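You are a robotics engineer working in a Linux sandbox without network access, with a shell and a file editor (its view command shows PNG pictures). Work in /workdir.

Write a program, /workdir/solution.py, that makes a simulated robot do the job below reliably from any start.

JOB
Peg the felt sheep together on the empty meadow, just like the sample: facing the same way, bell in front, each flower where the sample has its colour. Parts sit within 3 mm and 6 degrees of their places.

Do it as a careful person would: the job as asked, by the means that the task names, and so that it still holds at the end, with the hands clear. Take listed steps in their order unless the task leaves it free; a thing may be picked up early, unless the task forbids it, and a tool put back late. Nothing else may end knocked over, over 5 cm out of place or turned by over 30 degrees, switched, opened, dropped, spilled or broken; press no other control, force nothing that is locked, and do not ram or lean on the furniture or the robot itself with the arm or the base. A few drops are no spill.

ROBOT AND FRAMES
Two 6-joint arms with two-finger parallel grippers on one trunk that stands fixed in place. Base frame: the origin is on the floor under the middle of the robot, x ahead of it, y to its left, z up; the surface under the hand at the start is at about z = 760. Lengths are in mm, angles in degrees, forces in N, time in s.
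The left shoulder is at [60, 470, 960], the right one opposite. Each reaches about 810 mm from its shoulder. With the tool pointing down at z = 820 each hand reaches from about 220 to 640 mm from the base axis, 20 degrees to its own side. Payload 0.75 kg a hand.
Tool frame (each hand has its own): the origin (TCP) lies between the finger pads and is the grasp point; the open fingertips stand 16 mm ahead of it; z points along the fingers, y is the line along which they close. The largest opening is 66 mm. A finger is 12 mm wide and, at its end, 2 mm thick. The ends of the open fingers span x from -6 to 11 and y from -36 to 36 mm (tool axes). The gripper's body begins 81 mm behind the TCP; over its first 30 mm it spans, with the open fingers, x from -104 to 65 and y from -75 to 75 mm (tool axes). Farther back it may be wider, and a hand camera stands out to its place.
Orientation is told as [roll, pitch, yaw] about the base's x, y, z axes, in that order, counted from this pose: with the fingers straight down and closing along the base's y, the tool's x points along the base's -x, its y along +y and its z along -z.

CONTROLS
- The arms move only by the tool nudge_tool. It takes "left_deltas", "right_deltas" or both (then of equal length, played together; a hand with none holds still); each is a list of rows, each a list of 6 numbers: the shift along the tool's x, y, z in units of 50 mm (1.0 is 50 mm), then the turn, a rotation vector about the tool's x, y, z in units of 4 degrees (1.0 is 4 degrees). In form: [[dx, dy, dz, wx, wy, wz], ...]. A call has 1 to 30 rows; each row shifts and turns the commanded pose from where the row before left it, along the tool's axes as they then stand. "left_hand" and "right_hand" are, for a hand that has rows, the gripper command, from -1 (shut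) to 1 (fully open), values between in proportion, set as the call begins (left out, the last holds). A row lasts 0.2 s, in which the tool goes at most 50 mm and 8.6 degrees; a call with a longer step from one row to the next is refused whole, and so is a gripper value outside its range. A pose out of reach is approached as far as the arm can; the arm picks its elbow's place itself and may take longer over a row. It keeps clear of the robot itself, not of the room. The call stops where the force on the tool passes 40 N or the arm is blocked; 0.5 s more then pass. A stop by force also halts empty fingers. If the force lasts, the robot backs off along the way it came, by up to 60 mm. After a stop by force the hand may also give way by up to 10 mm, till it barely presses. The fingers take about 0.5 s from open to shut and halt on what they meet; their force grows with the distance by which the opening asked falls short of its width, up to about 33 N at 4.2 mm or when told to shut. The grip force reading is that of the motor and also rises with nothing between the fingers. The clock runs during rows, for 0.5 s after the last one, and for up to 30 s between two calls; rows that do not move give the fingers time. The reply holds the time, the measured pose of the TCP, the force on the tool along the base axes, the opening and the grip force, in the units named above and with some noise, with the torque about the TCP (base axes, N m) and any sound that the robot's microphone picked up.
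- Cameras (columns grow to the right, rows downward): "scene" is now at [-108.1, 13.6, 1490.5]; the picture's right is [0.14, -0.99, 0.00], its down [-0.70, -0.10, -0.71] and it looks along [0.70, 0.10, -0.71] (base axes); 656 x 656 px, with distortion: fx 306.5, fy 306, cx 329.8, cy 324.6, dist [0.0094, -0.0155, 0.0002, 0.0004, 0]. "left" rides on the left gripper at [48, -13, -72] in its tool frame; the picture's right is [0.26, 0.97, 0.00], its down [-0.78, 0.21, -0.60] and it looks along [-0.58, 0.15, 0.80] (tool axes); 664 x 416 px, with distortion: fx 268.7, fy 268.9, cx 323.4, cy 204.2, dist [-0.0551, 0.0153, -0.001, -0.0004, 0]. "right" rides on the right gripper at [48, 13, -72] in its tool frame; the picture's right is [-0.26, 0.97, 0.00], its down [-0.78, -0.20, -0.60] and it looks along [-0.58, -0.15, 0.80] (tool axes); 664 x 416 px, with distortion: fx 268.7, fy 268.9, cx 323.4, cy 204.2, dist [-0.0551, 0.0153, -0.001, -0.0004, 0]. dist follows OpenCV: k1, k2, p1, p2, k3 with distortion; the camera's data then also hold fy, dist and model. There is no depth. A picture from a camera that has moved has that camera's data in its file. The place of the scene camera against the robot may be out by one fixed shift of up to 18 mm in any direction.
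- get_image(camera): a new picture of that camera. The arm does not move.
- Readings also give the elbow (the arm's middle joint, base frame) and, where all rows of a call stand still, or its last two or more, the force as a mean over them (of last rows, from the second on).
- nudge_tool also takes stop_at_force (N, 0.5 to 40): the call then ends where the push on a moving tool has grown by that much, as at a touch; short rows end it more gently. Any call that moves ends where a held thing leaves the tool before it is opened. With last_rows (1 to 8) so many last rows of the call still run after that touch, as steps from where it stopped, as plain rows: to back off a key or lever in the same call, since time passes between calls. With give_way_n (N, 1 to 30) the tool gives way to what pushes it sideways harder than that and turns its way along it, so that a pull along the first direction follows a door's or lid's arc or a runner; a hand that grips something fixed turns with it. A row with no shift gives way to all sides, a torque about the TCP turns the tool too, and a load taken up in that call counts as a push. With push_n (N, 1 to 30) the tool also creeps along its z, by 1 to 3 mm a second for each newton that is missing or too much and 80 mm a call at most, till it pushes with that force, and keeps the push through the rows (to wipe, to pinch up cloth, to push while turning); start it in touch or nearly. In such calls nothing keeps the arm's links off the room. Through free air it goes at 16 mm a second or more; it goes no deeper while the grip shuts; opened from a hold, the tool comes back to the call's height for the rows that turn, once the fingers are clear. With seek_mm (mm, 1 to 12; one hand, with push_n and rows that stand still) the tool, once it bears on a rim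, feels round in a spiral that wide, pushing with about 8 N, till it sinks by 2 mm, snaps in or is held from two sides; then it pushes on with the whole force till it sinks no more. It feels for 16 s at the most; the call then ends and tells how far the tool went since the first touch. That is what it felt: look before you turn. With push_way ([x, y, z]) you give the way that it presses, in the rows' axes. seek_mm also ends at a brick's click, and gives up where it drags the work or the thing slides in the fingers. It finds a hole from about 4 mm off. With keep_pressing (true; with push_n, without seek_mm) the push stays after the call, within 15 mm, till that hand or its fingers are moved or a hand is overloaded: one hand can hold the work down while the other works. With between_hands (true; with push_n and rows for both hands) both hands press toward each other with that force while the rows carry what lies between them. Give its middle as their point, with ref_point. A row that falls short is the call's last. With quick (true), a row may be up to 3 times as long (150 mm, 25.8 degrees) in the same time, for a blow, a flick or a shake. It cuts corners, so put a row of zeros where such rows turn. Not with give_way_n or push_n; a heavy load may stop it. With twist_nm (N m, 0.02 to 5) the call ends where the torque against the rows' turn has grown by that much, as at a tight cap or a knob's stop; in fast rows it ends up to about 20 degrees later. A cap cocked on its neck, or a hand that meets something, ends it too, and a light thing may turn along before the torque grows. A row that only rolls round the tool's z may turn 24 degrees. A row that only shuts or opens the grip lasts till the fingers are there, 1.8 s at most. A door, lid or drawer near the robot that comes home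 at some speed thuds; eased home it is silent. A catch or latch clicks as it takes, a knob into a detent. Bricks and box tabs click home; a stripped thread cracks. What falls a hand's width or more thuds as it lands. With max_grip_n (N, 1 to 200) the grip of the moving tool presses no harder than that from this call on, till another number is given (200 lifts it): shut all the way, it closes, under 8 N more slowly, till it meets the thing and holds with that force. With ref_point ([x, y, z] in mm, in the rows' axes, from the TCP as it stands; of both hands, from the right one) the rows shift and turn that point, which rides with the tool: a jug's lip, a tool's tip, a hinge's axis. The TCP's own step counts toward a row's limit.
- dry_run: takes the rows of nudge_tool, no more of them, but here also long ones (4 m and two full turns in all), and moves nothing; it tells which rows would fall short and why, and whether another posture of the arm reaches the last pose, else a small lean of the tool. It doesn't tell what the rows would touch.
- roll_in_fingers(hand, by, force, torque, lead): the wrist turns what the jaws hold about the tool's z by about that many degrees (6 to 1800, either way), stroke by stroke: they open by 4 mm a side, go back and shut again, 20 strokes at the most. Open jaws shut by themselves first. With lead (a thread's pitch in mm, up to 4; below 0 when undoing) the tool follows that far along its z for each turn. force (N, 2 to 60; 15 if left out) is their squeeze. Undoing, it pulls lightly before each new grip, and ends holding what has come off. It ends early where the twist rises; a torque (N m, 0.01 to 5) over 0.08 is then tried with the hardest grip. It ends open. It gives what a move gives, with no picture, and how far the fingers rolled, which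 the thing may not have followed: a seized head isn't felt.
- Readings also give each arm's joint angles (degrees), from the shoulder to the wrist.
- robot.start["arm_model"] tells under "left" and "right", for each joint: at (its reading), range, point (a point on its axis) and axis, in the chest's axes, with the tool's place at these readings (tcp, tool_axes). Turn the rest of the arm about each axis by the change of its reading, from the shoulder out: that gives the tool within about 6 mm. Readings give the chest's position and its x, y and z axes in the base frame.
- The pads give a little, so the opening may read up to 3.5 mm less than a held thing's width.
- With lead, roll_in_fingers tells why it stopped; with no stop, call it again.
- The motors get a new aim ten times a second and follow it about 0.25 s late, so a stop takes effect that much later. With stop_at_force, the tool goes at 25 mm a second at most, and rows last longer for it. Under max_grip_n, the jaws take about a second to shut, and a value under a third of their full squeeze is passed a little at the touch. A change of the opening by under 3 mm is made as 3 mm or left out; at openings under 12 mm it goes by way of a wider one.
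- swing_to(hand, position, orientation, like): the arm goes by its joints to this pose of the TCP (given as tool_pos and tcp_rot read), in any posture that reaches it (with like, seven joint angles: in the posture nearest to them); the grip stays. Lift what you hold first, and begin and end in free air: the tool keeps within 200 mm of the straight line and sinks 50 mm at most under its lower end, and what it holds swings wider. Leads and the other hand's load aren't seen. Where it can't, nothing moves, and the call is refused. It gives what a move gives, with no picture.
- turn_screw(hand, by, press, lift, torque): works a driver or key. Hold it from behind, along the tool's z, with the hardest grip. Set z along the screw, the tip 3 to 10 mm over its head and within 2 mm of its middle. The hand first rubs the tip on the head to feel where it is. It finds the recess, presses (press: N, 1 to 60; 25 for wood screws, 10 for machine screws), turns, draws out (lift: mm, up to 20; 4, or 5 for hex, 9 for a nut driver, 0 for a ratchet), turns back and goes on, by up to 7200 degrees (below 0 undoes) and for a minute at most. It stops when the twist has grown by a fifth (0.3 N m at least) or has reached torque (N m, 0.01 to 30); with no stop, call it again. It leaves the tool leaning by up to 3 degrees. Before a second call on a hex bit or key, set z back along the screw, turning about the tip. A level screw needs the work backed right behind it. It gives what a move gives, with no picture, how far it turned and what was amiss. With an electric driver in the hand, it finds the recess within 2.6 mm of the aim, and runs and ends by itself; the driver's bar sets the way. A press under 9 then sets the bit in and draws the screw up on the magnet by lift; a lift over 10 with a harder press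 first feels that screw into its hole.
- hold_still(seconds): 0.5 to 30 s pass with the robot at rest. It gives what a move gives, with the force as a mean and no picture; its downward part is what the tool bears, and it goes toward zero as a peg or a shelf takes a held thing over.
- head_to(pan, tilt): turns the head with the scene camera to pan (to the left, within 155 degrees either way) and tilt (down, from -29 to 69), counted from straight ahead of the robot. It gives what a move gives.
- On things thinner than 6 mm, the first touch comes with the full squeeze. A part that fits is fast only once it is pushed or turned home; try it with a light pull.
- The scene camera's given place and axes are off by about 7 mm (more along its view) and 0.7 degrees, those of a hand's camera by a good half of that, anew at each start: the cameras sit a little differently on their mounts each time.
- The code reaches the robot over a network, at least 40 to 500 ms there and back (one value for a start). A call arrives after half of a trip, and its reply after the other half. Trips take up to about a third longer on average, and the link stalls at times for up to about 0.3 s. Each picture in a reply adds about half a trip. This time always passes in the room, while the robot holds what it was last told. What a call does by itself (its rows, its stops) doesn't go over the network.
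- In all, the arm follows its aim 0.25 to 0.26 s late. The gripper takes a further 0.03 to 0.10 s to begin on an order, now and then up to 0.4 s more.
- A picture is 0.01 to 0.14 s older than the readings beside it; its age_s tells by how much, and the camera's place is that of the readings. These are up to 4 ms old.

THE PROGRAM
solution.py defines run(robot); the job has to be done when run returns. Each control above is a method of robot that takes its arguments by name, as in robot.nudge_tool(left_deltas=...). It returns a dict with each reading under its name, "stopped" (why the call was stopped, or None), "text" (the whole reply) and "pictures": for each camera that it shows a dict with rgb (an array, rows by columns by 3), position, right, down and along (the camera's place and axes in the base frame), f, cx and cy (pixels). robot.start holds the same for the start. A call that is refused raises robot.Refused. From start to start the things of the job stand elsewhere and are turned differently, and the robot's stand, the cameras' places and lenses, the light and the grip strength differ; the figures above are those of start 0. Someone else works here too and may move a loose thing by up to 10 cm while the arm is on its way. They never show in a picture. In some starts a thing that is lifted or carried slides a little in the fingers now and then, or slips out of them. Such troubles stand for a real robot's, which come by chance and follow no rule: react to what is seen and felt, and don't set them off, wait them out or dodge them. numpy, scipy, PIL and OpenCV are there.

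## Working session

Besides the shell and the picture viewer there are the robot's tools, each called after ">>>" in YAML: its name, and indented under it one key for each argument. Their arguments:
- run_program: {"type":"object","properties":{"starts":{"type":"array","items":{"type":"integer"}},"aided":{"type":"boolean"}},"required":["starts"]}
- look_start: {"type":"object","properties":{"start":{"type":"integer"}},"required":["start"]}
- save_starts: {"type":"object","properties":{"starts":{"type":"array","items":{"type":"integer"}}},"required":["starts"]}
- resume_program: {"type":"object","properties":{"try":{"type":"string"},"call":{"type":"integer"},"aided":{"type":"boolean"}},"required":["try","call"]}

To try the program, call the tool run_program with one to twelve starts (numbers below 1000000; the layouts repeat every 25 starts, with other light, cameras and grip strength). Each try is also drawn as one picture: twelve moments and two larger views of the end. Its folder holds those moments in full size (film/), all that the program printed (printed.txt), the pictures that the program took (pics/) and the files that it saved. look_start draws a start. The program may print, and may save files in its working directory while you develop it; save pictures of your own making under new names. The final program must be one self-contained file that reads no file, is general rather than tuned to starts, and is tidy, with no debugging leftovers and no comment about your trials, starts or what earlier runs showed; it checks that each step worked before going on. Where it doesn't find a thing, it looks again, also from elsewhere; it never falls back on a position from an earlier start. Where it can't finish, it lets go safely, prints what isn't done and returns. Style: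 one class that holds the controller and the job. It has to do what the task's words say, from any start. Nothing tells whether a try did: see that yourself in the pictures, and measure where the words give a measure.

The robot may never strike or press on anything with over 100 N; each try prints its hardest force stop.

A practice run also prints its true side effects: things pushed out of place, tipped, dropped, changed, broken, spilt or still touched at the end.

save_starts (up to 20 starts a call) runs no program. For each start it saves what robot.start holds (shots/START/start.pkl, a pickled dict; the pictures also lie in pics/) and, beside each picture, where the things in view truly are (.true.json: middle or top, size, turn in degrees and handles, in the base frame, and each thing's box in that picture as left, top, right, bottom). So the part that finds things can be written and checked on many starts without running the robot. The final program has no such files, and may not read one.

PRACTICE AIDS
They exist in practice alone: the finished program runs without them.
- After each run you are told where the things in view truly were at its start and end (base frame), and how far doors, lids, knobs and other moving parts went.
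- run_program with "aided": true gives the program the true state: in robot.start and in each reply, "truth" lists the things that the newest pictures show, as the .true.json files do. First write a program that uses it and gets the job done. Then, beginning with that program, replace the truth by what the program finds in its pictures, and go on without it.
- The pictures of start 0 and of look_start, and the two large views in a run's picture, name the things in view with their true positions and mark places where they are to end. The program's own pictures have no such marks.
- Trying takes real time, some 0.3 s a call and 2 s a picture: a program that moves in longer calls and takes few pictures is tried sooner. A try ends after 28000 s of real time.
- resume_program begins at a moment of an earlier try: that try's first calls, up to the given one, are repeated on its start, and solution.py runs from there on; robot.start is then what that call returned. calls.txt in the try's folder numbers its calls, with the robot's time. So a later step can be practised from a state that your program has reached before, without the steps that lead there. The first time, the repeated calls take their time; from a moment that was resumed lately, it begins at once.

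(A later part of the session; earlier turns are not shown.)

>>> run_program:
  starts: [2,4,5,6,11,18,22,9,12,14,20,21]
  aided: true

```text
start 2: the program ran to its end; ended at 716 s after 231 calls; force stops 0; side effects: none; picture: runs/023_start2/film.png
truly, at the start (base frame, mm): green meadow base middle [577.0, -51.0, 770.0], turned -140.0 degrees; black sheep leg middle [460.0, 104.0, 792.0], turned -135.0 degrees; black sheep leg middle [489.0, 76.0, 792.0], turned -135.0 degrees; black sheep leg middle [433.0, 77.0, 792.0], turned -135.0 degrees; black sheep leg middle [462.0, 49.0, 792.0], turned -135.0 degrees; yellow felt flower middle [347.0, -9.0, 785.0], turned -135.0 degrees; pink felt flower middle [377.0, 21.0, 785.0], turned -135.0 degrees; blue felt flower middle [375.0, -37.0, 785.0], turned -135.0 degrees; orange felt flower middle [405.0, -8.0, 785.0], turned -135.0 degrees; woolly sheep body middle [542.0, -238.0, 796.0], turned -6.0 degrees; red bell collar middle [468.0, -143.0, 764.0], turned -104.0 degrees; black sheep head middle [416.0, -102.0, 777.0], turned -131.0 degrees; black sheep ear middle [355.0, -94.0, 764.0], turned 136.0 degrees; black sheep ear middle [298.0, -39.0, 764.0], turned 4.0 degrees; cream wool tuft middle [402.0, 112.0, 774.0], turned -159.0 degrees; cream wool tuft middle [557.0, 69.0, 774.0], turned 34.0 degrees
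truly, at the end (base frame, mm): green meadow base middle [576.0, -51.0, 770.0], turned -140.0 degrees; black sheep leg middle [460.0, 104.0, 792.0], turned -135.0 degrees; black sheep leg middle [489.0, 76.0, 792.0], turned -135.0 degrees; black sheep leg middle [434.0, 77.0, 792.0], turned -135.0 degrees; black sheep leg middle [462.0, 49.0, 792.0], turned -135.0 degrees; yellow felt flower middle [654.0, 63.0, 768.0], turned 67.0 degrees; pink felt flower middle [377.0, 20.0, 785.0], turned -135.0 degrees; blue felt flower middle [376.0, -38.0, 785.0], turned -135.0 degrees; orange felt flower middle [405.0, -8.0, 785.0], turned -135.0 degrees; woolly sheep body middle [542.0, -238.0, 796.0], turned -6.0 degrees; red bell collar middle [468.0, -143.0, 764.0], turned -104.0 degrees; black sheep head middle [416.0, -102.0, 777.0], turned -131.0 degrees; black sheep ear middle [355.0, -94.0, 764.0], turned 136.0 degrees; black sheep ear middle [298.0, -39.0, 764.0], turned 4.0 degrees; cream wool tuft middle [402.0, 112.0, 774.0], turned -159.0 degrees; cream wool tuft middle [557.0, 69.0, 774.0], turned 34.0 degrees

start 4: the program ran to its end; ended at 1628 s after 769 calls; force stops 0; side effects: none; picture: runs/023_start4/film.png
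truly, at the start (base frame, mm): green meadow base middle [553.0, -30.0, 770.0], turned -131.0 degrees; black sheep leg middle [460.0, 104.0, 792.0], turned -135.0 degrees; black sheep leg middle [489.0, 76.0, 792.0], turned -135.0 degrees; black sheep leg middle [433.0, 77.0, 792.0], turned -135.0 degrees; black sheep leg middle [462.0, 49.0, 792.0], turned -135.0 degrees; yellow felt flower middle [347.0, -9.0, 785.0], turned -135.0 degrees; pink felt flower middle [377.0, 21.0, 785.0], turned -135.0 degrees; blue felt flower middle [375.0, -37.0, 785.0], turned -135.0 degrees; orange felt flower middle [405.0, -8.0, 785.0], turned -135.0 degrees; woolly sheep body middle [516.0, -191.0, 796.0], turned -137.0 degrees; red bell collar middle [444.0, -137.0, 764.0], turned 119.0 degrees; black sheep head middle [355.0, -109.0, 777.0], turned -159.0 degrees; black sheep ear middle [519.0, 190.0, 764.0], turned -86.0 degrees; black sheep ear middle [601.0, 86.0, 764.0], turned 17.0 degrees; cream wool tuft middle [530.0, 82.0, 774.0], turned -80.0 degrees; cream wool tuft middle [593.0, 178.0, 774.0], turned 88.0 degrees
truly, at the end (base frame, mm): green meadow base middle [551.0, -26.0, 770.0], turned -129.0 degrees; black sheep leg middle [536.0, -49.0, 794.0], turned 166.0 degrees; black sheep leg middle [559.0, -19.0, 794.0], turned -150.0 degrees; black sheep leg middle [577.0, -34.0, 794.0], turned -143.0 degrees; yellow felt flower middle [575.0, 24.0, 787.0], turned -131.0 degrees; pink felt flower middle [538.0, 14.0, 787.0], turned -68.0 degrees; blue felt flower middle [512.0, -14.0, 787.0], turned 171.0 degrees; orange felt flower middle [501.0, -48.0, 787.0], turned 174.0 degrees; woolly sheep body middle [556.0, -42.0, 846.0], turned -129.0 degrees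; red bell collar middle [576.0, -17.0, 861.0], turned -130.0 degrees; black sheep head middle [580.0, -11.0, 883.0], turned -131.0 degrees; black sheep ear middle [589.0, -36.0, 895.0], turned -129.0 degrees; black sheep ear middle [555.0, -7.0, 895.0], turned 48.0 degrees; cream wool tuft middle [582.0, -10.0, 901.0], turned -89.0 degrees; cream wool tuft middle [535.0, -68.0, 856.0], turned 33.0 degrees; walnut peg block middle [431.0, 48.0, 767.0], turned -135.0 degrees

start 5: the program ran to its end; ended at 262 s after 111 calls; force stops 0; side effects: none; picture: runs/023_start5/film.png
truly, at the start (base frame, mm): green meadow base middle [412.0, -42.0, 770.0], turned -92.0 degrees; black sheep leg middle [267.0, 3.0, 792.0], turned -92.0 degrees; black sheep leg middle [307.0, 2.0, 792.0], turned -92.0 degrees; black sheep leg middle [266.0, -35.0, 792.0], turned -92.0 degrees; black sheep leg middle [305.0, -36.0, 792.0], turned -92.0 degrees; yellow felt flower middle [262.0, -157.0, 785.0], turned -92.0 degrees; pink felt flower middle [263.0, -115.0, 785.0], turned -92.0 degrees; blue felt flower middle [302.0, -158.0, 785.0], turned -92.0 degrees; orange felt flower middle [303.0, -116.0, 785.0], turned -92.0 degrees; woolly sheep body middle [494.0, -195.0, 796.0], turned -86.0 degrees; red bell collar middle [387.0, -197.0, 764.0], turned 32.0 degrees; black sheep head middle [284.0, -226.0, 777.0], turned 142.0 degrees; black sheep ear middle [444.0, 101.0, 764.0], turned -64.0 degrees; black sheep ear middle [322.0, 159.0, 764.0], turned 24.0 degrees; cream wool tuft middle [410.0, 144.0, 774.0], turned 94.0 degrees; cream wool tuft middle [287.0, 89.0, 774.0], turned -75.0 degrees
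truly, at the end (base frame, mm): green meadow base middle [414.0, -41.0, 770.0], turned -94.0 degrees; black sheep leg middle [267.0, 3.0, 792.0], turned -92.0 degrees; black sheep leg middle [307.0, 2.0, 792.0], turned -92.0 degrees; black sheep leg middle [266.0, -35.0, 792.0], turned -92.0 degrees; black sheep leg middle [306.0, -36.0, 792.0], turned -92.0 degrees; yellow felt flower middle [405.0, 13.0, 787.0], turned -90.0 degrees; pink felt flower middle [263.0, -115.0, 785.0], turned -92.0 degrees; blue felt flower middle [302.0, -158.0, 785.0], turned -92.0 degrees; orange felt flower middle [303.0, -116.0, 785.0], turned -92.0 degrees; woolly sheep body middle [494.0, -195.0, 796.0], turned -86.0 degrees; red bell collar middle [387.0, -197.0, 764.0], turned 32.0 degrees; black sheep head middle [284.0, -226.0, 777.0], turned 142.0 degrees; black sheep ear middle [444.0, 101.0, 764.0], turned -64.0 degrees; black sheep ear middle [322.0, 159.0, 764.0], turned 24.0 degrees; cream wool tuft middle [410.0, 144.0, 774.0], turned 94.0 degrees; cream wool tuft middle [287.0, 89.0, 774.0], turned -75.0 degrees

start 6: the program ran to its end; ended at 1978 s after 880 calls; force stops 0; side effects: none; picture: runs/023_start6/film.png
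truly, at the start (base frame, mm): green meadow base middle [586.0, -19.0, 770.0], turned -142.0 degrees; black sheep leg middle [460.0, 104.0, 792.0], turned -135.0 degrees; black sheep leg middle [489.0, 76.0, 792.0], turned -135.0 degrees; black sheep leg middle [433.0, 77.0, 792.0], turned -135.0 degrees; black sheep leg middle [462.0, 49.0, 792.0], turned -135.0 degrees; yellow felt flower middle [347.0, -9.0, 785.0], turned -135.0 degrees; pink felt flower middle [377.0, 21.0, 785.0], turned -135.0 degrees; blue felt flower middle [375.0, -37.0, 785.0], turned -135.0 degrees; orange felt flower middle [405.0, -8.0, 785.0], turned -135.0 degrees; woolly sheep body middle [528.0, -202.0, 796.0], turned -144.0 degrees; red bell collar middle [500.0, -106.0, 764.0], turned 19.0 degrees; black sheep head middle [359.0, -112.0, 777.0], turned -81.0 degrees; black sheep ear middle [429.0, 138.0, 764.0], turned -77.0 degrees; black sheep ear middle [631.0, 117.0, 764.0], turned -127.0 degrees; cream wool tuft middle [666.0, 56.0, 774.0], turned -171.0 degrees; cream wool tuft middle [632.0, 184.0, 774.0], turned 158.0 degrees
truly, at the end (base frame, mm): green meadow base middle [592.0, -17.0, 770.0], turned -142.0 degrees; black sheep leg middle [573.0, -36.0, 794.0], turned -142.0 degrees; black sheep leg middle [603.0, -13.0, 794.0], turned 161.0 degrees; black sheep leg middle [617.0, -30.0, 794.0], turned -174.0 degrees; yellow felt flower middle [628.0, 26.0, 787.0], turned -147.0 degrees; pink felt flower middle [590.0, 25.0, 787.0], turned -140.0 degrees; blue felt flower middle [558.0, 4.0, 787.0], turned -143.0 degrees; orange felt flower middle [539.0, -27.0, 787.0], turned 158.0 degrees; woolly sheep body middle [596.0, -33.0, 846.0], turned -140.0 degrees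; red bell collar middle [620.0, -13.0, 861.0], turned -140.0 degrees; black sheep head middle [625.0, -9.0, 883.0], turned -139.0 degrees; black sheep ear middle [465.0, 116.0, 773.0], turned -13.0 degrees; black sheep ear middle [630.0, -34.0, 895.0], turned -137.0 degrees; cream wool tuft middle [666.0, 56.0, 774.0], turned -171.0 degrees; cream wool tuft middle [570.0, -54.0, 856.0], turned 174.0 degrees; walnut peg block middle [433.0, 46.0, 767.0], turned -134.0 degrees

start 11: the program ran to its end; ended at 1501 s after 635 calls; force stops 0; side effects: none; picture: runs/023_start11/film.png
truly, at the start (base frame, mm): green meadow base middle [607.0, 26.0, 770.0], turned -47.0 degrees; black sheep leg middle [438.0, 104.0, 792.0], turned -139.0 degrees; black sheep leg middle [464.0, 74.0, 792.0], turned -139.0 degrees; black sheep leg middle [409.0, 79.0, 792.0], turned -139.0 degrees; black sheep leg middle [436.0, 49.0, 792.0], turned -139.0 degrees; yellow felt flower middle [317.0, -1.0, 785.0], turned -139.0 degrees; pink felt flower middle [349.0, 26.0, 785.0], turned -139.0 degrees; blue felt flower middle [344.0, -32.0, 785.0], turned -139.0 degrees; orange felt flower middle [375.0, -4.0, 785.0], turned -139.0 degrees; woolly sheep body middle [522.0, -212.0, 796.0], turned -100.0 degrees; red bell collar middle [470.0, -38.0, 764.0], turned 141.0 degrees; black sheep head middle [358.0, -123.0, 777.0], turned 134.0 degrees; black sheep ear middle [600.0, -90.0, 764.0], turned -116.0 degrees; black sheep ear middle [679.0, 168.0, 764.0], turned -99.0 degrees; cream wool tuft middle [588.0, -155.0, 774.0], turned -127.0 degrees; cream wool tuft middle [438.0, -158.0, 774.0], turned 179.0 degrees
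truly, at the end (base frame, mm): green meadow base middle [603.0, 26.0, 770.0], turned -49.0 degrees; black sheep leg middle [623.0, 7.0, 794.0], turned 158.0 degrees; black sheep leg middle [615.0, 51.0, 794.0], turned -81.0 degrees; black sheep leg middle [640.0, 22.0, 794.0], turned -163.0 degrees; black sheep leg middle [598.0, 36.0, 794.0], turned -39.0 degrees; yellow felt flower middle [559.0, 59.0, 787.0], turned -170.0 degrees; pink felt flower middle [561.0, 22.0, 787.0], turned -47.0 degrees; blue felt flower middle [583.0, -9.0, 787.0], turned 134.0 degrees; orange felt flower middle [615.0, -26.0, 787.0], turned 138.0 degrees; woolly sheep body middle [619.0, 30.0, 846.0], turned -48.0 degrees; red bell collar middle [597.0, 54.0, 861.0], turned -48.0 degrees; black sheep head middle [592.0, 58.0, 883.0], turned -49.0 degrees; black sheep ear middle [600.0, -90.0, 764.0], turned -116.0 degrees; black sheep ear middle [447.0, -84.0, 766.0], turned 95.0 degrees; cream wool tuft middle [641.0, 6.0, 856.0], turned -154.0 degrees; cream wool tuft middle [438.0, -158.0, 774.0], turned 179.0 degrees

start 18: the program ran to its end; ended at 1834 s after 738 calls; force stops 0; side effects: none; picture: runs/023_start18/film.png
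truly, at the start (base frame, mm): green meadow base middle [492.0, 45.0, 770.0], turned -101.0 degrees; black sheep leg middle [302.0, 49.0, 792.0], turned -90.0 degrees; black sheep leg middle [342.0, 49.0, 792.0], turned -90.0 degrees; black sheep leg middle [302.0, 11.0, 792.0], turned -90.0 degrees; black sheep leg middle [342.0, 11.0, 792.0], turned -90.0 degrees; yellow felt flower middle [302.0, -111.0, 785.0], turned -90.0 degrees; pink felt flower middle [302.0, -69.0, 785.0], turned -90.0 degrees; blue felt flower middle [342.0, -111.0, 785.0], turned -90.0 degrees; orange felt flower middle [342.0, -69.0, 785.0], turned -90.0 degrees; woolly sheep body middle [449.0, -135.0, 796.0], turned -90.0 degrees; red bell collar middle [534.0, -116.0, 764.0], turned 15.0 degrees; black sheep head middle [455.0, 246.0, 777.0], turned 61.0 degrees; black sheep ear middle [390.0, 31.0, 764.0], turned -167.0 degrees; black sheep ear middle [283.0, 84.0, 773.0], turned -45.0 degrees; cream wool tuft middle [645.0, -131.0, 774.0], turned 91.0 degrees; cream wool tuft middle [389.0, -128.0, 774.0], turned -119.0 degrees
truly, at the end (base frame, mm): green meadow base middle [496.0, 42.0, 770.0], turned -106.0 degrees; black sheep leg middle [512.0, 10.0, 794.0], turned -168.0 degrees; black sheep leg middle [522.0, 46.0, 794.0], turned -121.0 degrees; black sheep leg middle [491.0, 16.0, 794.0], turned -106.0 degrees; black sheep leg middle [501.0, 52.0, 794.0], turned -90.0 degrees; yellow felt flower middle [499.0, 97.0, 787.0], turned 10.0 degrees; pink felt flower middle [468.0, 75.0, 787.0], turned -108.0 degrees; blue felt flower middle [456.0, 39.0, 787.0], turned 14.0 degrees; orange felt flower middle [458.0, 3.0, 787.0], turned -108.0 degrees; woolly sheep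 body middle [507.0, 32.0, 846.0], turned -106.0 degrees; red bell collar middle [516.0, 63.0, 861.0], turned -107.0 degrees; black sheep head middle [518.0, 69.0, 883.0], turned -107.0 degrees; black sheep ear middle [535.0, 50.0, 895.0], turned -106.0 degrees; black sheep ear middle [263.0, 101.0, 770.0], turned 154.0 degrees; cream wool tuft middle [645.0, -131.0, 774.0], turned 91.0 degrees; cream wool tuft middle [497.0, 0.0, 856.0], turned 149.0 degrees

start 22: the program ran to its end; ended at 2218 s after 906 calls; force stops 0; side effects: none; picture: runs/023_start22/film.png
truly, at the start (base frame, mm): green meadow base middle [574.0, -8.0, 770.0], turned -44.0 degrees; black sheep leg middle [460.0, 104.0, 792.0], turned -135.0 degrees; black sheep leg middle [489.0, 76.0, 792.0], turned -135.0 degrees; black sheep leg middle [433.0, 77.0, 792.0], turned -135.0 degrees; black sheep leg middle [462.0, 49.0, 792.0], turned -135.0 degrees; yellow felt flower middle [347.0, -9.0, 785.0], turned -135.0 degrees; pink felt flower middle [377.0, 21.0, 785.0], turned -135.0 degrees; blue felt flower middle [375.0, -37.0, 785.0], turned -135.0 degrees; orange felt flower middle [405.0, -8.0, 785.0], turned -135.0 degrees; woolly sheep body middle [513.0, -243.0, 796.0], turned 16.0 degrees; red bell collar middle [458.0, -166.0, 764.0], turned -47.0 degrees; black sheep head middle [458.0, -57.0, 777.0], turned -166.0 degrees; black sheep ear middle [319.0, -62.0, 764.0], turned 142.0 degrees; black sheep ear middle [456.0, 167.0, 764.0], turned 6.0 degrees; cream wool tuft middle [553.0, -121.0, 774.0], turned -82.0 degrees; cream wool tuft middle [486.0, -129.0, 774.0], turned 34.0 degrees
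truly, at the end (base frame, mm): green meadow base middle [575.0, -6.0, 770.0], turned -46.0 degrees; black sheep leg middle [586.0, 19.0, 794.0], turned 148.0 degrees; black sheep leg middle [570.0, 3.0, 794.0], turned -170.0 degrees; black sheep leg middle [612.0, -9.0, 794.0], turned -121.0 degrees; yellow felt flower middle [529.0, 24.0, 787.0], turned -109.0 degrees; pink felt flower middle [533.0, -13.0, 787.0], turned -168.0 degrees; blue felt flower middle [557.0, -43.0, 787.0], turned 135.0 degrees; orange felt flower middle [591.0, -59.0, 787.0], turned -165.0 degrees; woolly sheep body middle [591.0, -3.0, 846.0], turned -46.0 degrees; red bell collar middle [570.0, 20.0, 861.0], turned -48.0 degrees; black sheep head middle [565.0, 25.0, 883.0], turned -46.0 degrees; black sheep ear middle [590.0, 31.0, 895.0], turned -45.0 degrees; black sheep ear middle [559.0, -1.0, 895.0], turned 134.0 degrees; cream wool tuft middle [564.0, 26.0, 901.0], turned -16.0 degrees; cream wool tuft middle [614.0, -27.0, 856.0], turned 86.0 degrees; walnut peg block middle [431.0, 45.0, 767.0], turned -135.0 degrees

start 9: the program ran to its end; ended at 2616 s after 892 calls; force stops 0; side effects: sheep pink on the floor; picture: runs/023_start9/film.png
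truly, at the start (base frame, mm): green meadow base middle [588.0, -15.0, 770.0], turned -140.0 degrees; black sheep leg middle [496.0, 139.0, 792.0], turned -135.0 degrees; black sheep leg middle [524.0, 111.0, 792.0], turned -135.0 degrees; black sheep leg middle [469.0, 113.0, 792.0], turned -135.0 degrees; black sheep leg middle [497.0, 84.0, 792.0], turned -135.0 degrees; yellow felt flower middle [383.0, 26.0, 785.0], turned -135.0 degrees; pink felt flower middle [412.0, 56.0, 785.0], turned -135.0 degrees; blue felt flower middle [411.0, -2.0, 785.0], turned -135.0 degrees; orange felt flower middle [441.0, 28.0, 785.0], turned -135.0 degrees; woolly sheep body middle [529.0, -169.0, 796.0], turned -134.0 degrees; red bell collar middle [428.0, -134.0, 764.0], turned -135.0 degrees; black sheep head middle [345.0, -30.0, 777.0], turned 32.0 degrees; black sheep ear middle [657.0, 247.0, 764.0], turned -95.0 degrees; black sheep ear middle [743.0, 193.0, 764.0], turned -12.0 degrees; cream wool tuft middle [686.0, 134.0, 774.0], turned -22.0 degrees; cream wool tuft middle [388.0, -61.0, 774.0], turned -147.0 degrees
truly, at the end (base frame, mm): green meadow base middle [590.0, -14.0, 770.0], turned -139.0 degrees; black sheep leg middle [494.0, 138.0, 792.0], turned -135.0 degrees; black sheep leg middle [522.0, 109.0, 792.0], turned -135.0 degrees; black sheep leg middle [601.0, -9.0, 794.0], turned 172.0 degrees; black sheep leg middle [615.0, -25.0, 794.0], turned -178.0 degrees; yellow felt flower middle [624.0, 31.0, 787.0], turned -144.0 degrees; pink felt flower middle [333.0, 174.0, 8.0], turned -134.0 degrees; blue felt flower middle [409.0, -4.0, 785.0], turned -135.0 degrees; orange felt flower middle [438.0, 26.0, 785.0], turned -135.0 degrees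; woolly sheep body middle [529.0, -169.0, 796.0], turned -134.0 degrees; red bell collar middle [428.0, -134.0, 764.0], turned -135.0 degrees; black sheep head middle [345.0, -30.0, 777.0], turned 32.0 degrees; black sheep ear middle [657.0, 247.0, 764.0], turned -95.0 degrees; black sheep ear middle [743.0, 193.0, 764.0], turned -12.0 degrees; cream wool tuft middle [686.0, 134.0, 774.0], turned -22.0 degrees; cream wool tuft middle [388.0, -61.0, 774.0], turned -147.0 degrees

start 12: the program ran to its end; ended at 1723 s after 695 calls; force stops 0; side effects: none; picture: runs/023_start12/film.png
truly, at the start (base frame, mm): green meadow base middle [552.0, -106.0, 770.0], turned -135.0 degrees; black sheep leg middle [441.0, 26.0, 792.0], turned -136.0 degrees; black sheep leg middle [469.0, -3.0, 792.0], turned -136.0 degrees; black sheep leg middle [414.0, 0.0, 792.0], turned -136.0 degrees; black sheep leg middle [441.0, -29.0, 792.0], turned -136.0 degrees; yellow felt flower middle [325.0, -85.0, 785.0], turned -136.0 degrees; pink felt flower middle [356.0, -55.0, 785.0], turned -136.0 degrees; blue felt flower middle [353.0, -113.0, 785.0], turned -136.0 degrees; orange felt flower middle [383.0, -84.0, 785.0], turned -136.0 degrees; woolly sheep body middle [510.0, -269.0, 796.0], turned 27.0 degrees; red bell collar middle [587.0, 103.0, 764.0], turned -34.0 degrees; black sheep head middle [439.0, -205.0, 777.0], turned -151.0 degrees; black sheep ear middle [493.0, -43.0, 764.0], turned 122.0 degrees; black sheep ear middle [685.0, 160.0, 764.0], turned 161.0 degrees; cream wool tuft middle [638.0, 25.0, 774.0], turned -115.0 degrees; cream wool tuft middle [426.0, -130.0, 774.0], turned -81.0 degrees
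truly, at the end (base frame, mm): green meadow base middle [557.0, -103.0, 770.0], turned -134.0 degrees; black sheep leg middle [540.0, -125.0, 794.0], turned 145.0 degrees; black sheep leg middle [556.0, -140.0, 794.0], turned -151.0 degrees; black sheep leg middle [582.0, -112.0, 794.0], turned -117.0 degrees; black sheep leg middle [566.0, -97.0, 794.0], turned -137.0 degrees; yellow felt flower middle [585.0, -55.0, 787.0], turned 165.0 degrees; pink felt flower middle [548.0, -62.0, 787.0], turned 167.0 degrees; blue felt flower middle [519.0, -87.0, 787.0], turned 108.0 degrees; orange felt flower middle [505.0, -121.0, 787.0], turned 107.0 degrees; woolly sheep body middle [561.0, -118.0, 846.0], turned -134.0 degrees; red bell collar middle [583.0, -95.0, 861.0], turned -135.0 degrees; black sheep head middle [588.0, -91.0, 883.0], turned -135.0 degrees; black sheep ear middle [675.0, -163.0, 770.0], turned -169.0 degrees; black sheep ear middle [666.0, 115.0, 770.0], turned 152.0 degrees; cream wool tuft middle [638.0, 25.0, 774.0], turned -115.0 degrees; cream wool tuft middle [538.0, -142.0, 856.0], turned -20.0 degrees

start 14: the program ran to its end; ended at 2842 s after 1067 calls; force stops 0; side effects: none; picture: runs/023_start14/film.png
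truly, at the start (base frame, mm): green meadow base middle [403.0, 84.0, 770.0], turned -90.0 degrees; black sheep leg middle [252.0, -1.0, 792.0], turned -90.0 degrees; black sheep leg middle [292.0, -1.0, 792.0], turned -90.0 degrees; black sheep leg middle [252.0, -39.0, 792.0], turned -90.0 degrees; black sheep leg middle [292.0, -39.0, 792.0], turned -90.0 degrees; yellow felt flower middle [252.0, -161.0, 785.0], turned -90.0 degrees; pink felt flower middle [252.0, -119.0, 785.0], turned -90.0 degrees; blue felt flower middle [292.0, -161.0, 785.0], turned -90.0 degrees; orange felt flower middle [292.0, -119.0, 785.0], turned -90.0 degrees; woolly sheep body middle [516.0, -206.0, 796.0], turned -61.0 degrees; red bell collar middle [269.0, -226.0, 764.0], turned 12.0 degrees; black sheep head middle [406.0, -108.0, 777.0], turned 4.0 degrees; black sheep ear middle [290.0, 135.0, 764.0], turned -153.0 degrees; black sheep ear middle [424.0, -46.0, 764.0], turned -70.0 degrees; cream wool tuft middle [213.0, -194.0, 774.0], turned -11.0 degrees; cream wool tuft middle [372.0, -221.0, 774.0], turned 37.0 degrees
truly, at the end (base frame, mm): green meadow base middle [403.0, 84.0, 770.0], turned -88.0 degrees; black sheep leg middle [427.0, 96.0, 794.0], turned 167.0 degrees; black sheep leg middle [405.0, 95.0, 794.0], turned -9.0 degrees; yellow felt flower middle [389.0, 138.0, 787.0], turned -147.0 degrees; pink felt flower middle [367.0, 107.0, 787.0], turned -148.0 degrees; blue felt flower middle [365.0, 69.0, 787.0], turned 30.0 degrees; orange felt flower middle [379.0, 35.0, 787.0], turned -87.0 degrees; woolly sheep body middle [417.0, 77.0, 846.0], turned -87.0 degrees; red bell collar middle [415.0, 109.0, 861.0], turned -87.0 degrees; black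 sheep head middle [415.0, 115.0, 883.0], turned -88.0 degrees; black sheep ear middle [437.0, 103.0, 895.0], turned -85.0 degrees; black sheep ear middle [393.0, 101.0, 895.0], turned 91.0 degrees; cream wool tuft middle [414.0, 117.0, 901.0], turned -160.0 degrees; cream wool tuft middle [418.0, 44.0, 856.0], turned -3.0 degrees; punch cap middle [539.0, 373.0, 775.0], turned -85.0 degrees; wooden holder handle middle [563.0, 401.0, 773.0], turned -90.0 degrees

start 20: the program ran to its end; ended at 2063 s after 810 calls; force stops 0; side effects: none; picture: runs/023_start20/film.png
truly, at the start (base frame, mm): green meadow base middle [576.0, -121.0, 770.0], turned 47.0 degrees; black sheep leg middle [494.0, 38.0, 792.0], turned -139.0 degrees; black sheep leg middle [520.0, 8.0, 792.0], turned -139.0 degrees; black sheep leg middle [465.0, 13.0, 792.0], turned -139.0 degrees; black sheep leg middle [491.0, -17.0, 792.0], turned -139.0 degrees; yellow felt flower middle [373.0, -67.0, 785.0], turned -139.0 degrees; pink felt flower middle [405.0, -39.0, 785.0], turned -139.0 degrees; blue felt flower middle [399.0, -97.0, 785.0], turned -139.0 degrees; orange felt flower middle [431.0, -70.0, 785.0], turned -139.0 degrees; woolly sheep body middle [576.0, -336.0, 796.0], turned -46.0 degrees; red bell collar middle [508.0, -261.0, 764.0], turned 104.0 degrees; black sheep head middle [393.0, -184.0, 777.0], turned -148.0 degrees; black sheep ear middle [430.0, 56.0, 764.0], turned 108.0 degrees; black sheep ear middle [579.0, 101.0, 764.0], turned -168.0 degrees; cream wool tuft middle [312.0, -86.0, 774.0], turned 128.0 degrees; cream wool tuft middle [361.0, -144.0, 774.0], turned 154.0 degrees
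truly, at the end (base frame, mm): green meadow base middle [578.0, -114.0, 770.0], turned 45.0 degrees; black sheep leg middle [552.0, -105.0, 794.0], turned 166.0 degrees; black sheep leg middle [568.0, -121.0, 794.0], turned -180.0 degrees; black sheep leg middle [579.0, -77.0, 794.0], turned -144.0 degrees; yellow felt flower middle [548.0, -161.0, 787.0], turned 106.0 degrees; pink felt flower middle [585.0, -156.0, 787.0], turned 165.0 degrees; blue felt flower middle [615.0, -131.0, 787.0], turned 167.0 degrees; orange felt flower middle [630.0, -98.0, 787.0], turned 164.0 degrees; woolly sheep body middle [573.0, -99.0, 846.0], turned 46.0 degrees; red bell collar middle [551.0, -122.0, 861.0], turned 46.0 degrees; black sheep head middle [547.0, -127.0, 883.0], turned 47.0 degrees; black sheep ear middle [518.0, -47.0, 770.0], turned -79.0 degrees; black sheep ear middle [353.0, -96.0, 769.0], turned -71.0 degrees; cream wool tuft middle [312.0, -86.0, 774.0], turned 128.0 degrees; cream wool tuft middle [595.0, -75.0, 856.0], turned -88.0 degrees; sample sign middle [627.0, -220.0, 778.0], turned -131.0 degrees

start 21: the program did not end by itself; ended at 154 s after 51 calls; force stops 0; side effects: none; picture: runs/023_start21/film.png
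truly, at the start (base frame, mm): green meadow base middle [580.0, -86.0, 770.0], turned -147.0 degrees; black sheep leg middle [460.0, 33.0, 792.0], turned -135.0 degrees; black sheep leg middle [489.0, 5.0, 792.0], turned -135.0 degrees; black sheep leg middle [433.0, 6.0, 792.0], turned -135.0 degrees; black sheep leg middle [462.0, -22.0, 792.0], turned -135.0 degrees; yellow felt flower middle [347.0, -80.0, 785.0], turned -135.0 degrees; pink felt flower middle [377.0, -50.0, 785.0], turned -135.0 degrees; blue felt flower middle [375.0, -108.0, 785.0], turned -135.0 degrees; orange felt flower middle [405.0, -78.0, 785.0], turned -135.0 degrees; woolly sheep body middle [548.0, -312.0, 796.0], turned -47.0 degrees; red bell collar middle [459.0, -148.0, 764.0], turned -73.0 degrees; black sheep head middle [648.0, 47.0, 777.0], turned 140.0 degrees; black sheep ear middle [565.0, 166.0, 764.0], turned -178.0 degrees; black sheep ear middle [510.0, 127.0, 764.0], turned -34.0 degrees; cream wool tuft middle [509.0, -231.0, 774.0], turned -37.0 degrees; cream wool tuft middle [302.0, -113.0, 774.0], turned -106.0 degrees
truly, at the end (base frame, mm): green meadow base middle [580.0, -86.0, 770.0], turned -147.0 degrees; black sheep leg middle [460.0, 33.0, 792.0], turned -135.0 degrees; black sheep leg middle [489.0, 5.0, 792.0], turned -135.0 degrees; black sheep leg middle [433.0, 6.0, 792.0], turned -135.0 degrees; black sheep leg middle [462.0, -22.0, 792.0], turned -135.0 degrees; yellow felt flower middle [347.0, -80.0, 785.0], turned -135.0 degrees; pink felt flower middle [377.0, -50.0, 785.0], turned -135.0 degrees; blue felt flower middle [375.0, -108.0, 785.0], turned -135.0 degrees; orange felt flower middle [405.0, -78.0, 785.0], turned -135.0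 degrees; woolly sheep body middle [548.0, -312.0, 796.0], turned -47.0 degrees; red bell collar middle [459.0, -148.0, 764.0], turned -73.0 degrees; black sheep head middle [648.0, 47.0, 777.0], turned 140.0 degrees; black sheep ear middle [565.0, 166.0, 764.0], turned -178.0 degrees; black sheep ear middle [510.0, 127.0, 764.0], turned -34.0 degrees; cream wool tuft middle [509.0, -231.0, 774.0], turned -37.0 degrees; cream wool tuft middle [302.0, -113.0, 774.0], turned -106.0 degrees
```

```bash
cd /workdir && cat src/c_vision.py
```

```text
# ---------------------------------------------------------------- pictures

def given_camera(picture):
    pose = shift(*picture["position"])
    pose[:3, :3] = Rotation.from_matrix(np.c_[picture["right"], picture["down"], picture["along"]]).as_matrix()
    return pose


def make_view(picture, pose):
    """A picture with its camera's pose, colour-balanced on the table's wood."""
    rgb = cv2.GaussianBlur(picture["rgb"].astype(np.float32), (0, 0), 0.6)
    sample = rgb[::4, ::4].reshape(-1, 3)
    red, green, blue = sample.T + 1
    wood = (red > 70) & (red > 1.05 * green) & (red < 1.45 * green) & (green > 1.05 * blue) & (green < 1.5 * blue)
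    if wood.sum() > 200:
        bright = sample[wood][green[wood] >= np.percentile(green[wood], 40)]
        rgb *= WOOD_COLOUR / np.median(bright, 0)
    lens = np.array([[picture["f"], 0, picture["cx"]], [0, picture.get("fy", picture["f"]), picture["cy"]], [0, 0, 1]])
    return Record(rgb=rgb, pose=pose, lens=lens, dist=np.array(picture.get("dist", np.zeros(5)), float),
                  size=np.array(rgb.shape[1::-1]), maps={}, fingers=[])


def to_pixels(view, local):
    """Pixels of points given in the camera's axes; far outside for what the lens cannot see."""
    x, y = np.moveaxis(local[..., :2] / np.maximum(local[..., 2:], 1.0), -1, 0)
    k1, k2, p1, p2, k3 = view.dist
    r2 = np.minimum(x * x + y * y, 2.5)
    gain = 1 + r2 * (k1 + r2 * (k2 + r2 * k3))
    bent = np.stack([x * gain + 2 * p1 * x * y + p2 * (r2 + 2 * x * x),
                     y * gain + 2 * p2 * x * y + p1 * (r2 + 2 * y * y)], -1)
    return bent * view.lens[[0, 1], [0, 1]] + view.lens[:2, 2]


def project(view, points):
    return to_pixels(view, carry(inv(view.pose), points))


def rays(view, pixels):
    flat = cv2.undistortPointsIter(np.asarray(pixels, float).reshape(-1, 1, 2), view.lens, view.dist,
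                                   None, None, (3, 20, 1e-6)).reshape(-1, 2)
    ways = np.c_[flat, np.ones(len(flat))] @ view.pose[:3, :3].T
    return ways / norm(ways)[:, None]


def on_level(view, pixels, height):
    """Where the rays through these pixels meet a level plane."""
    ways, eye = rays(view, pixels), view.pose[:3, 3]
    return eye + ways * ((height - eye[2]) / np.minimum(ways[:, 2], -1e-3))[:, None]


def in_picture(view, pixels, margin=0.0):
    return np.all((pixels >= margin) & (pixels <= view.size - 1 - margin), -1)


def sample(image, pixels):
    pixels = pixels.astype(np.float32)
    return cv2.remap(image, pixels[..., 0], pixels[..., 1], cv2.INTER_LINEAR, borderMode=cv2.BORDER_REPLICATE)


def ramp(value, zero, one):
    return np.clip((value - zero) / (one - zero), 0, 1)


def likeness(view, stuff):
    """How much each pixel looks like this stuff, from 0 to 1."""
    if stuff not in view.maps:
        if stuff.startswith("not "):
            view.maps[stuff] = 1 - likeness(view, stuff[4:])
        else:
            red, green, blue = cv2.split(view.rgb)
            total = red + green + blue + 20
            view.maps[stuff] = LOOKS[stuff](
                Record(light=(total - 20) / 3, warm=(red - blue) / total, rosy=(red - green) / total,
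                       lime=(green - blue) / total)).astype(np.float32)
    return view.maps[stuff]


def dark(light, zero, one):
    return ramp(np.log(light + 5), np.log(zero + 5), np.log(one + 5))


def darker_than_around(light, size):
    around = cv2.morphologyEx(light, cv2.MORPH_CLOSE, np.ones((size, size), np.uint8))
    return (light + 4) / (around + 4)


WOOD_COLOUR = np.array([200.0, 160.0, 130.0], np.float32)
LOOKS = {
    "finger": lambda c: dark(c.light, 150, 45),
    "black": lambda c: dark(c.light, 170, 35) * ramp(np.hypot(c.rosy - 0.04, c.lime - 0.03), 0.16, 0.05),
    "wool": lambda c: ramp(c.light, 50, 130) * ramp(np.abs(c.warm - 0.02), 0.15, 0.04) * ramp(np.abs(c.rosy - 0.02), 0.11, 0.05),
    "white": lambda c: dark(c.light, 50, 150) * ramp(np.hypot(c.rosy - 0.03, c.lime - 0.03), 0.13, 0.04),
    "grass": lambda c: ramp(c.rosy, 0.0, -0.1) * ramp(c.lime, 0.05, 0.12) * ramp(c.light, 30, 60),
    "red": lambda c: ramp(c.rosy, 0.16, 0.3) * ramp(np.abs(c.lime), 0.13, 0.08),
    "gold": lambda c: ramp(c.lime, 0.1, 0.19) * ramp(c.rosy, -0.02, 0.03),
    "peg": lambda c: ramp(c.lime, 0.05, 0.105) * ramp(c.rosy, 0.02, 0.06) * ramp(c.light, 20, 40),
    "skin": lambda c: ramp(c.rosy - 1.5 * c.lime, 0.02, 0.09) * ramp(c.light, 60, 110) * ramp(c.rosy, 0.26, 0.2) * ramp(c.warm, 0.0, 0.04),
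    "pit": lambda c: ramp(darker_than_around(c.light, 25), 0.85, 0.35),
    "stem": lambda c: dark(c.light, 130, 35) * ramp(c.rosy, 0.03, -0.04) * ramp(c.lime, 0.0, 0.06),
    "yellow": lambda c: ramp(c.lime, 0.14, 0.26) * ramp(c.rosy, 0.19, 0.13) * ramp(c.rosy, -0.06, -0.02),
    "orange": lambda c: ramp(c.lime, 0.09, 0.14) * ramp(c.rosy, 0.16, 0.23),
    "pink": lambda c: ramp(c.lime, 0.01, -0.05) * ramp(c.rosy, 0.1, 0.17),
    "blue": lambda c: ramp(c.warm, -0.04, -0.17) * ramp(c.light, 30, 55),
}


# ---------------------------------------------------------------- fitting shapes to pictures

def hit_depths(eye, ways, pose, piece):
    """How far each ray goes before it enters a convex piece; infinite where it misses."""
    eye, ways = carry(inv(pose), eye), ways @ pose[:3, :3]
    depths = np.full(len(ways), np.inf)
    ahead = ways @ (piece.centre - eye)
    near = np.flatnonzero(np.sum((piece.centre - eye) ** 2) - ahead ** 2 < piece.radius ** 2)
    if len(near):
        slope = ways[near] @ piece.planes[:, :3].T
        cross = -(piece.planes[:, :3] @ eye + piece.planes[:, 3]) / np.where(np.abs(slope) < 1e-9, 1e-9, slope)
        enter = np.where(slope < 0, cross, 0.0).max(1)
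        leave = np.where(slope >= 0, cross, np.inf).min(1)
        depths[near] = np.where(enter < leave, enter, np.inf)
    return depths


def hidden(eye, points, scene):
    """Which of these points something in the scene hides from the eye."""
    depth = norm(points - eye)
    ways = (points - eye) / depth[:, None]
    result = np.zeros(len(points), bool)
    for thing in scene:
        for piece in thing.shape:
            if piece.solid:
                result |= hit_depths(eye, ways, thing.pose, piece) < depth - 1.5
    return result


def outline(view, thing, scene, spacing=2.5):
    """Points on the outlines of a thing's pieces which nothing in the scene hides."""
    eye = view.pose[:3, 3]
    found = []
    for index, piece in enumerate(thing.shape):
        points = carry(thing.pose, piece.points)
        local = carry(inv(view.pose), points)
        if piece.stuff is None or local[:, 2].min() < 15:
            continue
        if piece.facing is not None and angle_between(thing.pose[:3, :3] @ piece.facing, eye - points[0]) > 76:
            continue
        pixels = to_pixels(view, local)
        ring = cv2.convexHull(pixels.astype(np.float32), returnPoints=False)[:, 0]
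        side = np.roll(pixels[ring], -1, 0) - pixels[ring]
        ends = np.cumsum(norm(side))
        count = int(np.clip(ends[-1] / spacing, 10, 120))
        at = (np.arange(count) + 0.5) * ends[-1] / count
        k = np.searchsorted(ends, at)
        share = ((ends[k] - at) / norm(side)[k])[:, None]
        normals = side[k, ::-1] * [1, -1] / norm(side)[k, None]
        width = np.ptp(pixels[ring] @ normals.T, axis=0)
        found.append(np.c_[points[ring[k]] * share + points[np.roll(ring, -1)[k]] * (1 - share),
                           normals, width, np.full(count, index)])
    found = np.concatenate(found + [np.zeros((0, 7))])
    pixels = project(view, found[:, :3])
    keep = in_picture(view, pixels, 4) & (found[:, 2] > thing.floor)
    found, pixels = found[keep], pixels[keep]
    points, normals, owner = found[:, :3], found[:, 3:5], found[:, 6].astype(int)
    stuff = np.array([piece.stuff or "" for piece in thing.shape])[owner]
    keep = np.ones(len(points), bool)
    if len(points):
        ways = rays(view, np.r_[pixels - normals, pixels + 2 * normals])
        depth = np.tile(norm(points - eye), 2)
        behind, beyond = np.full(len(points), np.inf), np.full(len(points), "", object)
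        for other in scene:
            for index, piece in enumerate(other.shape):
                if piece.solid:
                    hits = hit_depths(eye, ways, other.pose, piece)
                    if other is thing:
                        hits[np.tile(owner == index, 2)] = np.inf
                        hits[np.tile([p.facing is not None and p.on == index for p in thing.shape], 1)[
                            np.tile(owner, 2)]] = np.inf
                    keep &= ~np.any((hits < depth - 1.5).reshape(2, -1), 0)
                    closer = hits[len(points):] < behind
                    behind[closer], beyond[closer] = hits[len(points):][closer], piece.like
        keep &= beyond != stuff
    return Record(points=points[keep], pixels=pixels[keep], normals=normals[keep], width=found[keep, 5],
                  owner=owner[keep], stuff=stuff[keep])


def find_edges(view, line, search):
    """For each outline point: how far out the picture's edge lies, and how clear it is.

    Wool takes on the colour of what is round it, so any change of colour may be its edge."""
    steps = np.arange(-search - 4, search + 4.01, 0.5)
    spots = line.pixels[:, None] + steps[None, :, None] * line.normals[:, None]
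    alike = np.zeros(spots.shape[:2])
    for stuff in set(line.stuff):
        alike[line.stuff == stuff] = sample(likeness(view, stuff), spots[line.stuff == stuff])
    colours, at = sample(view.rgb, spots), np.arange(8, len(steps) - 8)
    clear, contrast = (sum(values[:, at - k] - values[:, at + k] for k in range(1, 6)) / 5 for values in (alike, colours))
    woolly = line.stuff == "wool"
    clear[woolly] = np.maximum(clear[woolly], 0.3 * ramp(norm(contrast[woolly]), 15, 80))
    best = np.argmax(clear * (1 - 0.4 * (steps[at] / search) ** 2), 1)
    rows = np.arange(len(best))
    colours = colours[rows[:, None], at[best, None] + np.arange(-5, 6)]
    inner, outer = colours[:, :2].mean(1), colours[:, -2:].mean(1)
    inside = np.einsum("nkc,nc->nk", colours - outer[:, None], inner - outer) / (
        np.sum((inner - outer) ** 2, 1)[:, None] + 1)
    offset = steps[at[best]] + 0.5 * np.clip(inside, -0.1, 1.1).sum(1) - 2.75
    return offset, ramp(clear[rows, best], 0.08, 0.3) * ramp(norm(inner - outer), 8, 25)


def motion_rows(view, line, frame):
    """How far the outline points move outward in the picture per mm and degree of this frame."""
    local = carry(inv(view.pose), line.points)
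    pull = np.c_[line.normals, -np.sum(line.normals * local[:, :2], 1) / local[:, 2]]
    pull = pull * (view.lens[0, 0] / local[:, 2:]) @ view.pose[:3, :3].T @ frame[:3, :3]
    return np.c_[pull, np.radians(np.cross(carry(inv(frame), line.points), pull))]


def fit(views, things, others=(), searches=(8, 4, 2.5, 2), rig=None):
    """Move the things, each within its doubt, till their outlines lie on the pictures' edges.

    A rig moves the views too: it has a doubt for each of its numbers, and gives the views' poses from them.
    Each thing is left with its match (the share of its outline that was found), its count of outline points
    and its spread."""
    doubts = np.concatenate([thing.doubt for thing in things] + ([rig.doubt] if rig else []))
    begin = [thing.pose for thing in things]
    pivots = [thing.pose @ thing.pivot for thing in things]
    state, own = np.zeros(len(doubts)), 6 * len(things)
    if rig:
        nudged = [rig.poses(0.01 * step) for step in np.eye(len(rig.doubt))]
        levers = [np.array([untwist(inv(pose) @ moved[v]) for moved in nudged]).T / 0.01
                  for v, pose in enumerate(rig.poses(state[own:]))]
    for search in searches:
        rows, notes = [np.zeros((0, len(state)))], [np.zeros((0, 5))]
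        for v, view in enumerate(views):
            scene = list(things) + list(others) + list(view.fingers)
            for t, thing in enumerate(things):
                line = outline(view, thing, scene)
                if len(line.points):
                    block = np.zeros((len(line.points), len(state)))
                    block[:, 6 * t:6 * t + 6] = motion_rows(view, line, pivots[t] @ twist(state[6 * t:6 * t + 6]))
                    if rig:
                        block[:, own:] = -motion_rows(view, line, view.pose) @ levers[v]
                    nearness = ramp(norm(line.points - view.pose[:3, 3]), 160, 70)
                    trust = np.array([piece.trust for piece in thing.shape])[line.owner] ** (1 + nearness)
                    rows.append(block)
                    notes.append(np.stack([*find_edges(view, line, search), trust, np.full(len(block), t), line.owner], 1))
        rows = np.concatenate(rows)
        offsets, clear, trust, owners, pieces = np.concatenate(notes).T
        step = np.zeros(len(state))
        for slack in np.geomspace(search, max(search / 4, 0.7), 5):
            weight = clear * trust / (1 + ((offsets - rows @ step) / slack) ** 2 * np.minimum(trust, 1)) ** 2
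            normal = rows.T @ (rows * weight[:, None]) + np.diag(doubts ** -2.0)
            step = np.linalg.solve(normal, rows.T @ (weight * offsets) - state / doubts ** 2)
        state += step
        for t, thing in enumerate(things):
            thing.pose = pivots[t] @ twist(state[6 * t:6 * t + 6]) @ inv(pivots[t]) @ begin[t]
        if rig:
            rig.state = state[own:]
            for view, pose in zip(views, rig.poses(rig.state)):
                view.pose = pose
    found = np.minimum(2 * clear, 1) * (np.abs(offsets - rows @ step) * np.sqrt(np.minimum(trust, 1)) < 1.3)
    spread = np.linalg.inv(normal)
    for t, thing in enumerate(things):
        mine = owners == t
        thing.count = int(mine.sum())
        thing.match = float(found[mine].sum() / max(thing.count, 1))
        thing.found = np.bincount(pieces[mine].astype(int), found[mine], len(thing.shape))
        thing.seen = np.bincount(pieces[mine].astype(int), minlength=len(thing.shape))
        thing.spread = spread[6 * t:6 * t + 6, 6 * t:6 * t + 6]
        thing.moved = state[6 * t:6 * t + 6]


def loose_rig(views, centre, doubt):
    """A rig in which each view but the first may shift, and turn about a centre."""
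    begin = [view.pose for view in views]
    return Record(doubt=np.tile(doubt, len(views) - 1), poses=lambda state: begin[:1] + [
        shift(*centre) @ twist(six) @ shift(*-centre) @ pose for six, pose in zip(state.reshape(-1, 6), begin[1:])])


def slide(view, thing, scene, reach):
    """The shift in the picture, up to reach pixels, that best puts a thing's outline on its edges, and its score."""
    line = outline(view, thing, scene)
    if len(line.points) < 8:
        return np.zeros(2), 0.0
    steps = np.arange(-reach, reach + 0.1, 1.0 if reach < 12 else 1.5)
    shifts = np.stack(np.meshgrid(steps, steps), -1).reshape(-1, 2)
    weight = np.sqrt([thing.shape[index].trust for index in line.owner])
    across = line.normals * np.clip(line.width / 3, 0.8, 1.8)[:, None]
    score = np.zeros(len(shifts))
    for stuff in set(line.stuff):
        mine = line.stuff == stuff
        inner, outer = (sample(likeness(view, stuff), (line.pixels + way * across)[mine] + shifts[:, None])
                        for way in (-1, 1))
        score += (inner - outer) @ weight[mine] / (weight.sum() + 10)
    best = np.argmax(score * (1 - 0.25 * (norm(shifts) / reach) ** 2))
    return shifts[best], score[best]


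def search(view, thing, poses, reach, scene=()):
    """Try a thing at these poses, each slid level by up to reach mm; the slid poses with their scores."""
    tried = []
    for pose in poses:
        trial = place(thing.shape, pose, floor=thing.floor)
        middle = (pose @ thing.pivot)[:3, 3]
        pixels = reach * view.lens[0, 0] / norm(middle - view.pose[:3, 3])
        step, score = slide(view, trial, [trial, *scene, *view.fingers], np.clip(pixels, 2, 40))
        moved = on_level(view, project(view, [middle]) + step, middle[2])[0] - middle
        tried.append(Record(pose=shift(*moved) @ pose, score=score))
    return tried


def green_patches(view):
    """Rough poses of the green patches that may be a meadow, the most like an empty one first."""
    mask = cv2.morphologyEx((likeness(view, "grass") > 0.4).astype(np.uint8), cv2.MORPH_CLOSE, np.ones((3, 3)))
    count, labels = cv2.connectedComponents(mask)
    patches = []
    for label in range(1, count):
        pixels = np.argwhere(labels == label)[:, ::-1]
        if len(pixels) > 40:
            spots = on_level(view, pixels, TABLE + MEADOW_TOP)[:, :2]
            squares, axes = np.linalg.eigh(np.cov(spots.T))
            fill = min(len(pixels) / (cv2.contourArea(cv2.convexHull(pixels)) + 1), 1)
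            middle = spots.mean(0)
            if 120 < middle[0] < 900 and abs(middle[1]) < 600:
                patches.append(Record(pose=shift(*middle, TABLE) @ turn("z", heading(axes[:, 1])),
                                      misfit=norm(2 * np.sqrt(np.abs(squares)) - [52, 70]) + 60 * (1 - fill)))
    return sorted(patches, key=lambda patch: patch.misfit)


def unblocked(view):
    """A map of the pixels that the robot does not cover."""
    if "unblocked" not in view.maps:
        grid = np.stack(np.meshgrid(np.arange(4, view.size[0], 8), np.arange(4, view.size[1], 8)), -1)
        ways, eye = rays(view, grid), view.pose[:3, 3]
        free = ~hidden(eye, eye + 900 * ways, view.fingers).reshape(grid.shape[:2])
        view.maps["unblocked"] = cv2.resize(cv2.erode(free.astype(np.float32), np.ones((3, 3))), tuple(view.size))
    return view.maps["unblocked"]


def sight(view, points):
    """How well a view shows these points: the more, the nearer they are; zero where it does not."""
    pixels = project(view, points)
    free = sample(unblocked(view), pixels.reshape(-1, pixels.shape[-2], 2)).reshape(pixels.shape[:-1])
    return free * in_picture(view, pixels, 3) * np.minimum(300 / norm(points - view.pose[:3, 3]), 2) ** 2


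def vote(views, stuff, points):
    """How well the views agree that this stuff is at each of these points."""
    votes, weights = 0.0, 0.15
    for view in views:
        weight = sight(view, points)
        votes = votes + weight * np.sqrt(sample(likeness(view, stuff), project(view, points)))
        weights = weights + weight
    return (votes / weights) ** 2


def spots_of(views, stuff, height, radius, step=2.5):
    """Places on a level where the views agree on a blob of this stuff, the clearest first."""
    grid = np.stack(np.broadcast_arrays(np.arange(140, 880, step)[:, None], np.arange(-450, 450, step), height), -1)
    votes = vote(views, stuff, grid)
    blobs = ndimage.gaussian_filter(votes, 0.65 * radius / step) - ndimage.gaussian_filter(votes, 1.8 * radius / step)
    peaks = (blobs == ndimage.maximum_filter(blobs, int(2 * radius / step) | 1)) & (blobs > 0.03)
    return grid[peaks][np.argsort(-blobs[peaks])]


def best_views(views, point, scene, count=5):
    """The views that show the place round a point best."""
    points = point + np.r_[np.zeros((1, 3)), ring(18, count=4)]
    worth = [np.mean(sight(view, points) * (1 - 0.9 * hidden(view.pose[:3, 3], points, scene))) for view in views]
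    return [views[k] for k in np.argsort(worth)[::-1][:count] if worth[k] > 0.12]


def rate(views, thing, scene):
    """How well a fitted thing explains the pictures, from 0 to 1."""
    contrast = [slide(view, thing, [thing, *scene, *view.fingers], 1)[1] for view in views]
    return float(np.sqrt(thing.match * max(np.mean(contrast), 0)))


def recognise(views, shape, poses, scene, floor=-np.inf, doubt=(5, 5, 1.5, 2, 2, 12), reach=8):
    """The shape fitted from the likeliest of these poses, with its rating."""
    tries = []
    if views:
        tried = [search(view, place(shape, None, floor=floor), poses, reach, scene) for view in views[:3]]
        for trials in sorted(zip(*tried), key=lambda trials: -sum(trial.score for trial in trials))[:3]:
            thing = place(shape, max(trials, key=lambda trial: trial.score).pose, doubt, floor)
            fit(views, [thing], scene, (7, 4, 2.5, 2))
            thing.rating = rate(views, thing, scene)
            tries.append(thing)
    return max(tries, key=lambda thing: thing.rating, default=Record(rating=0.0))
```

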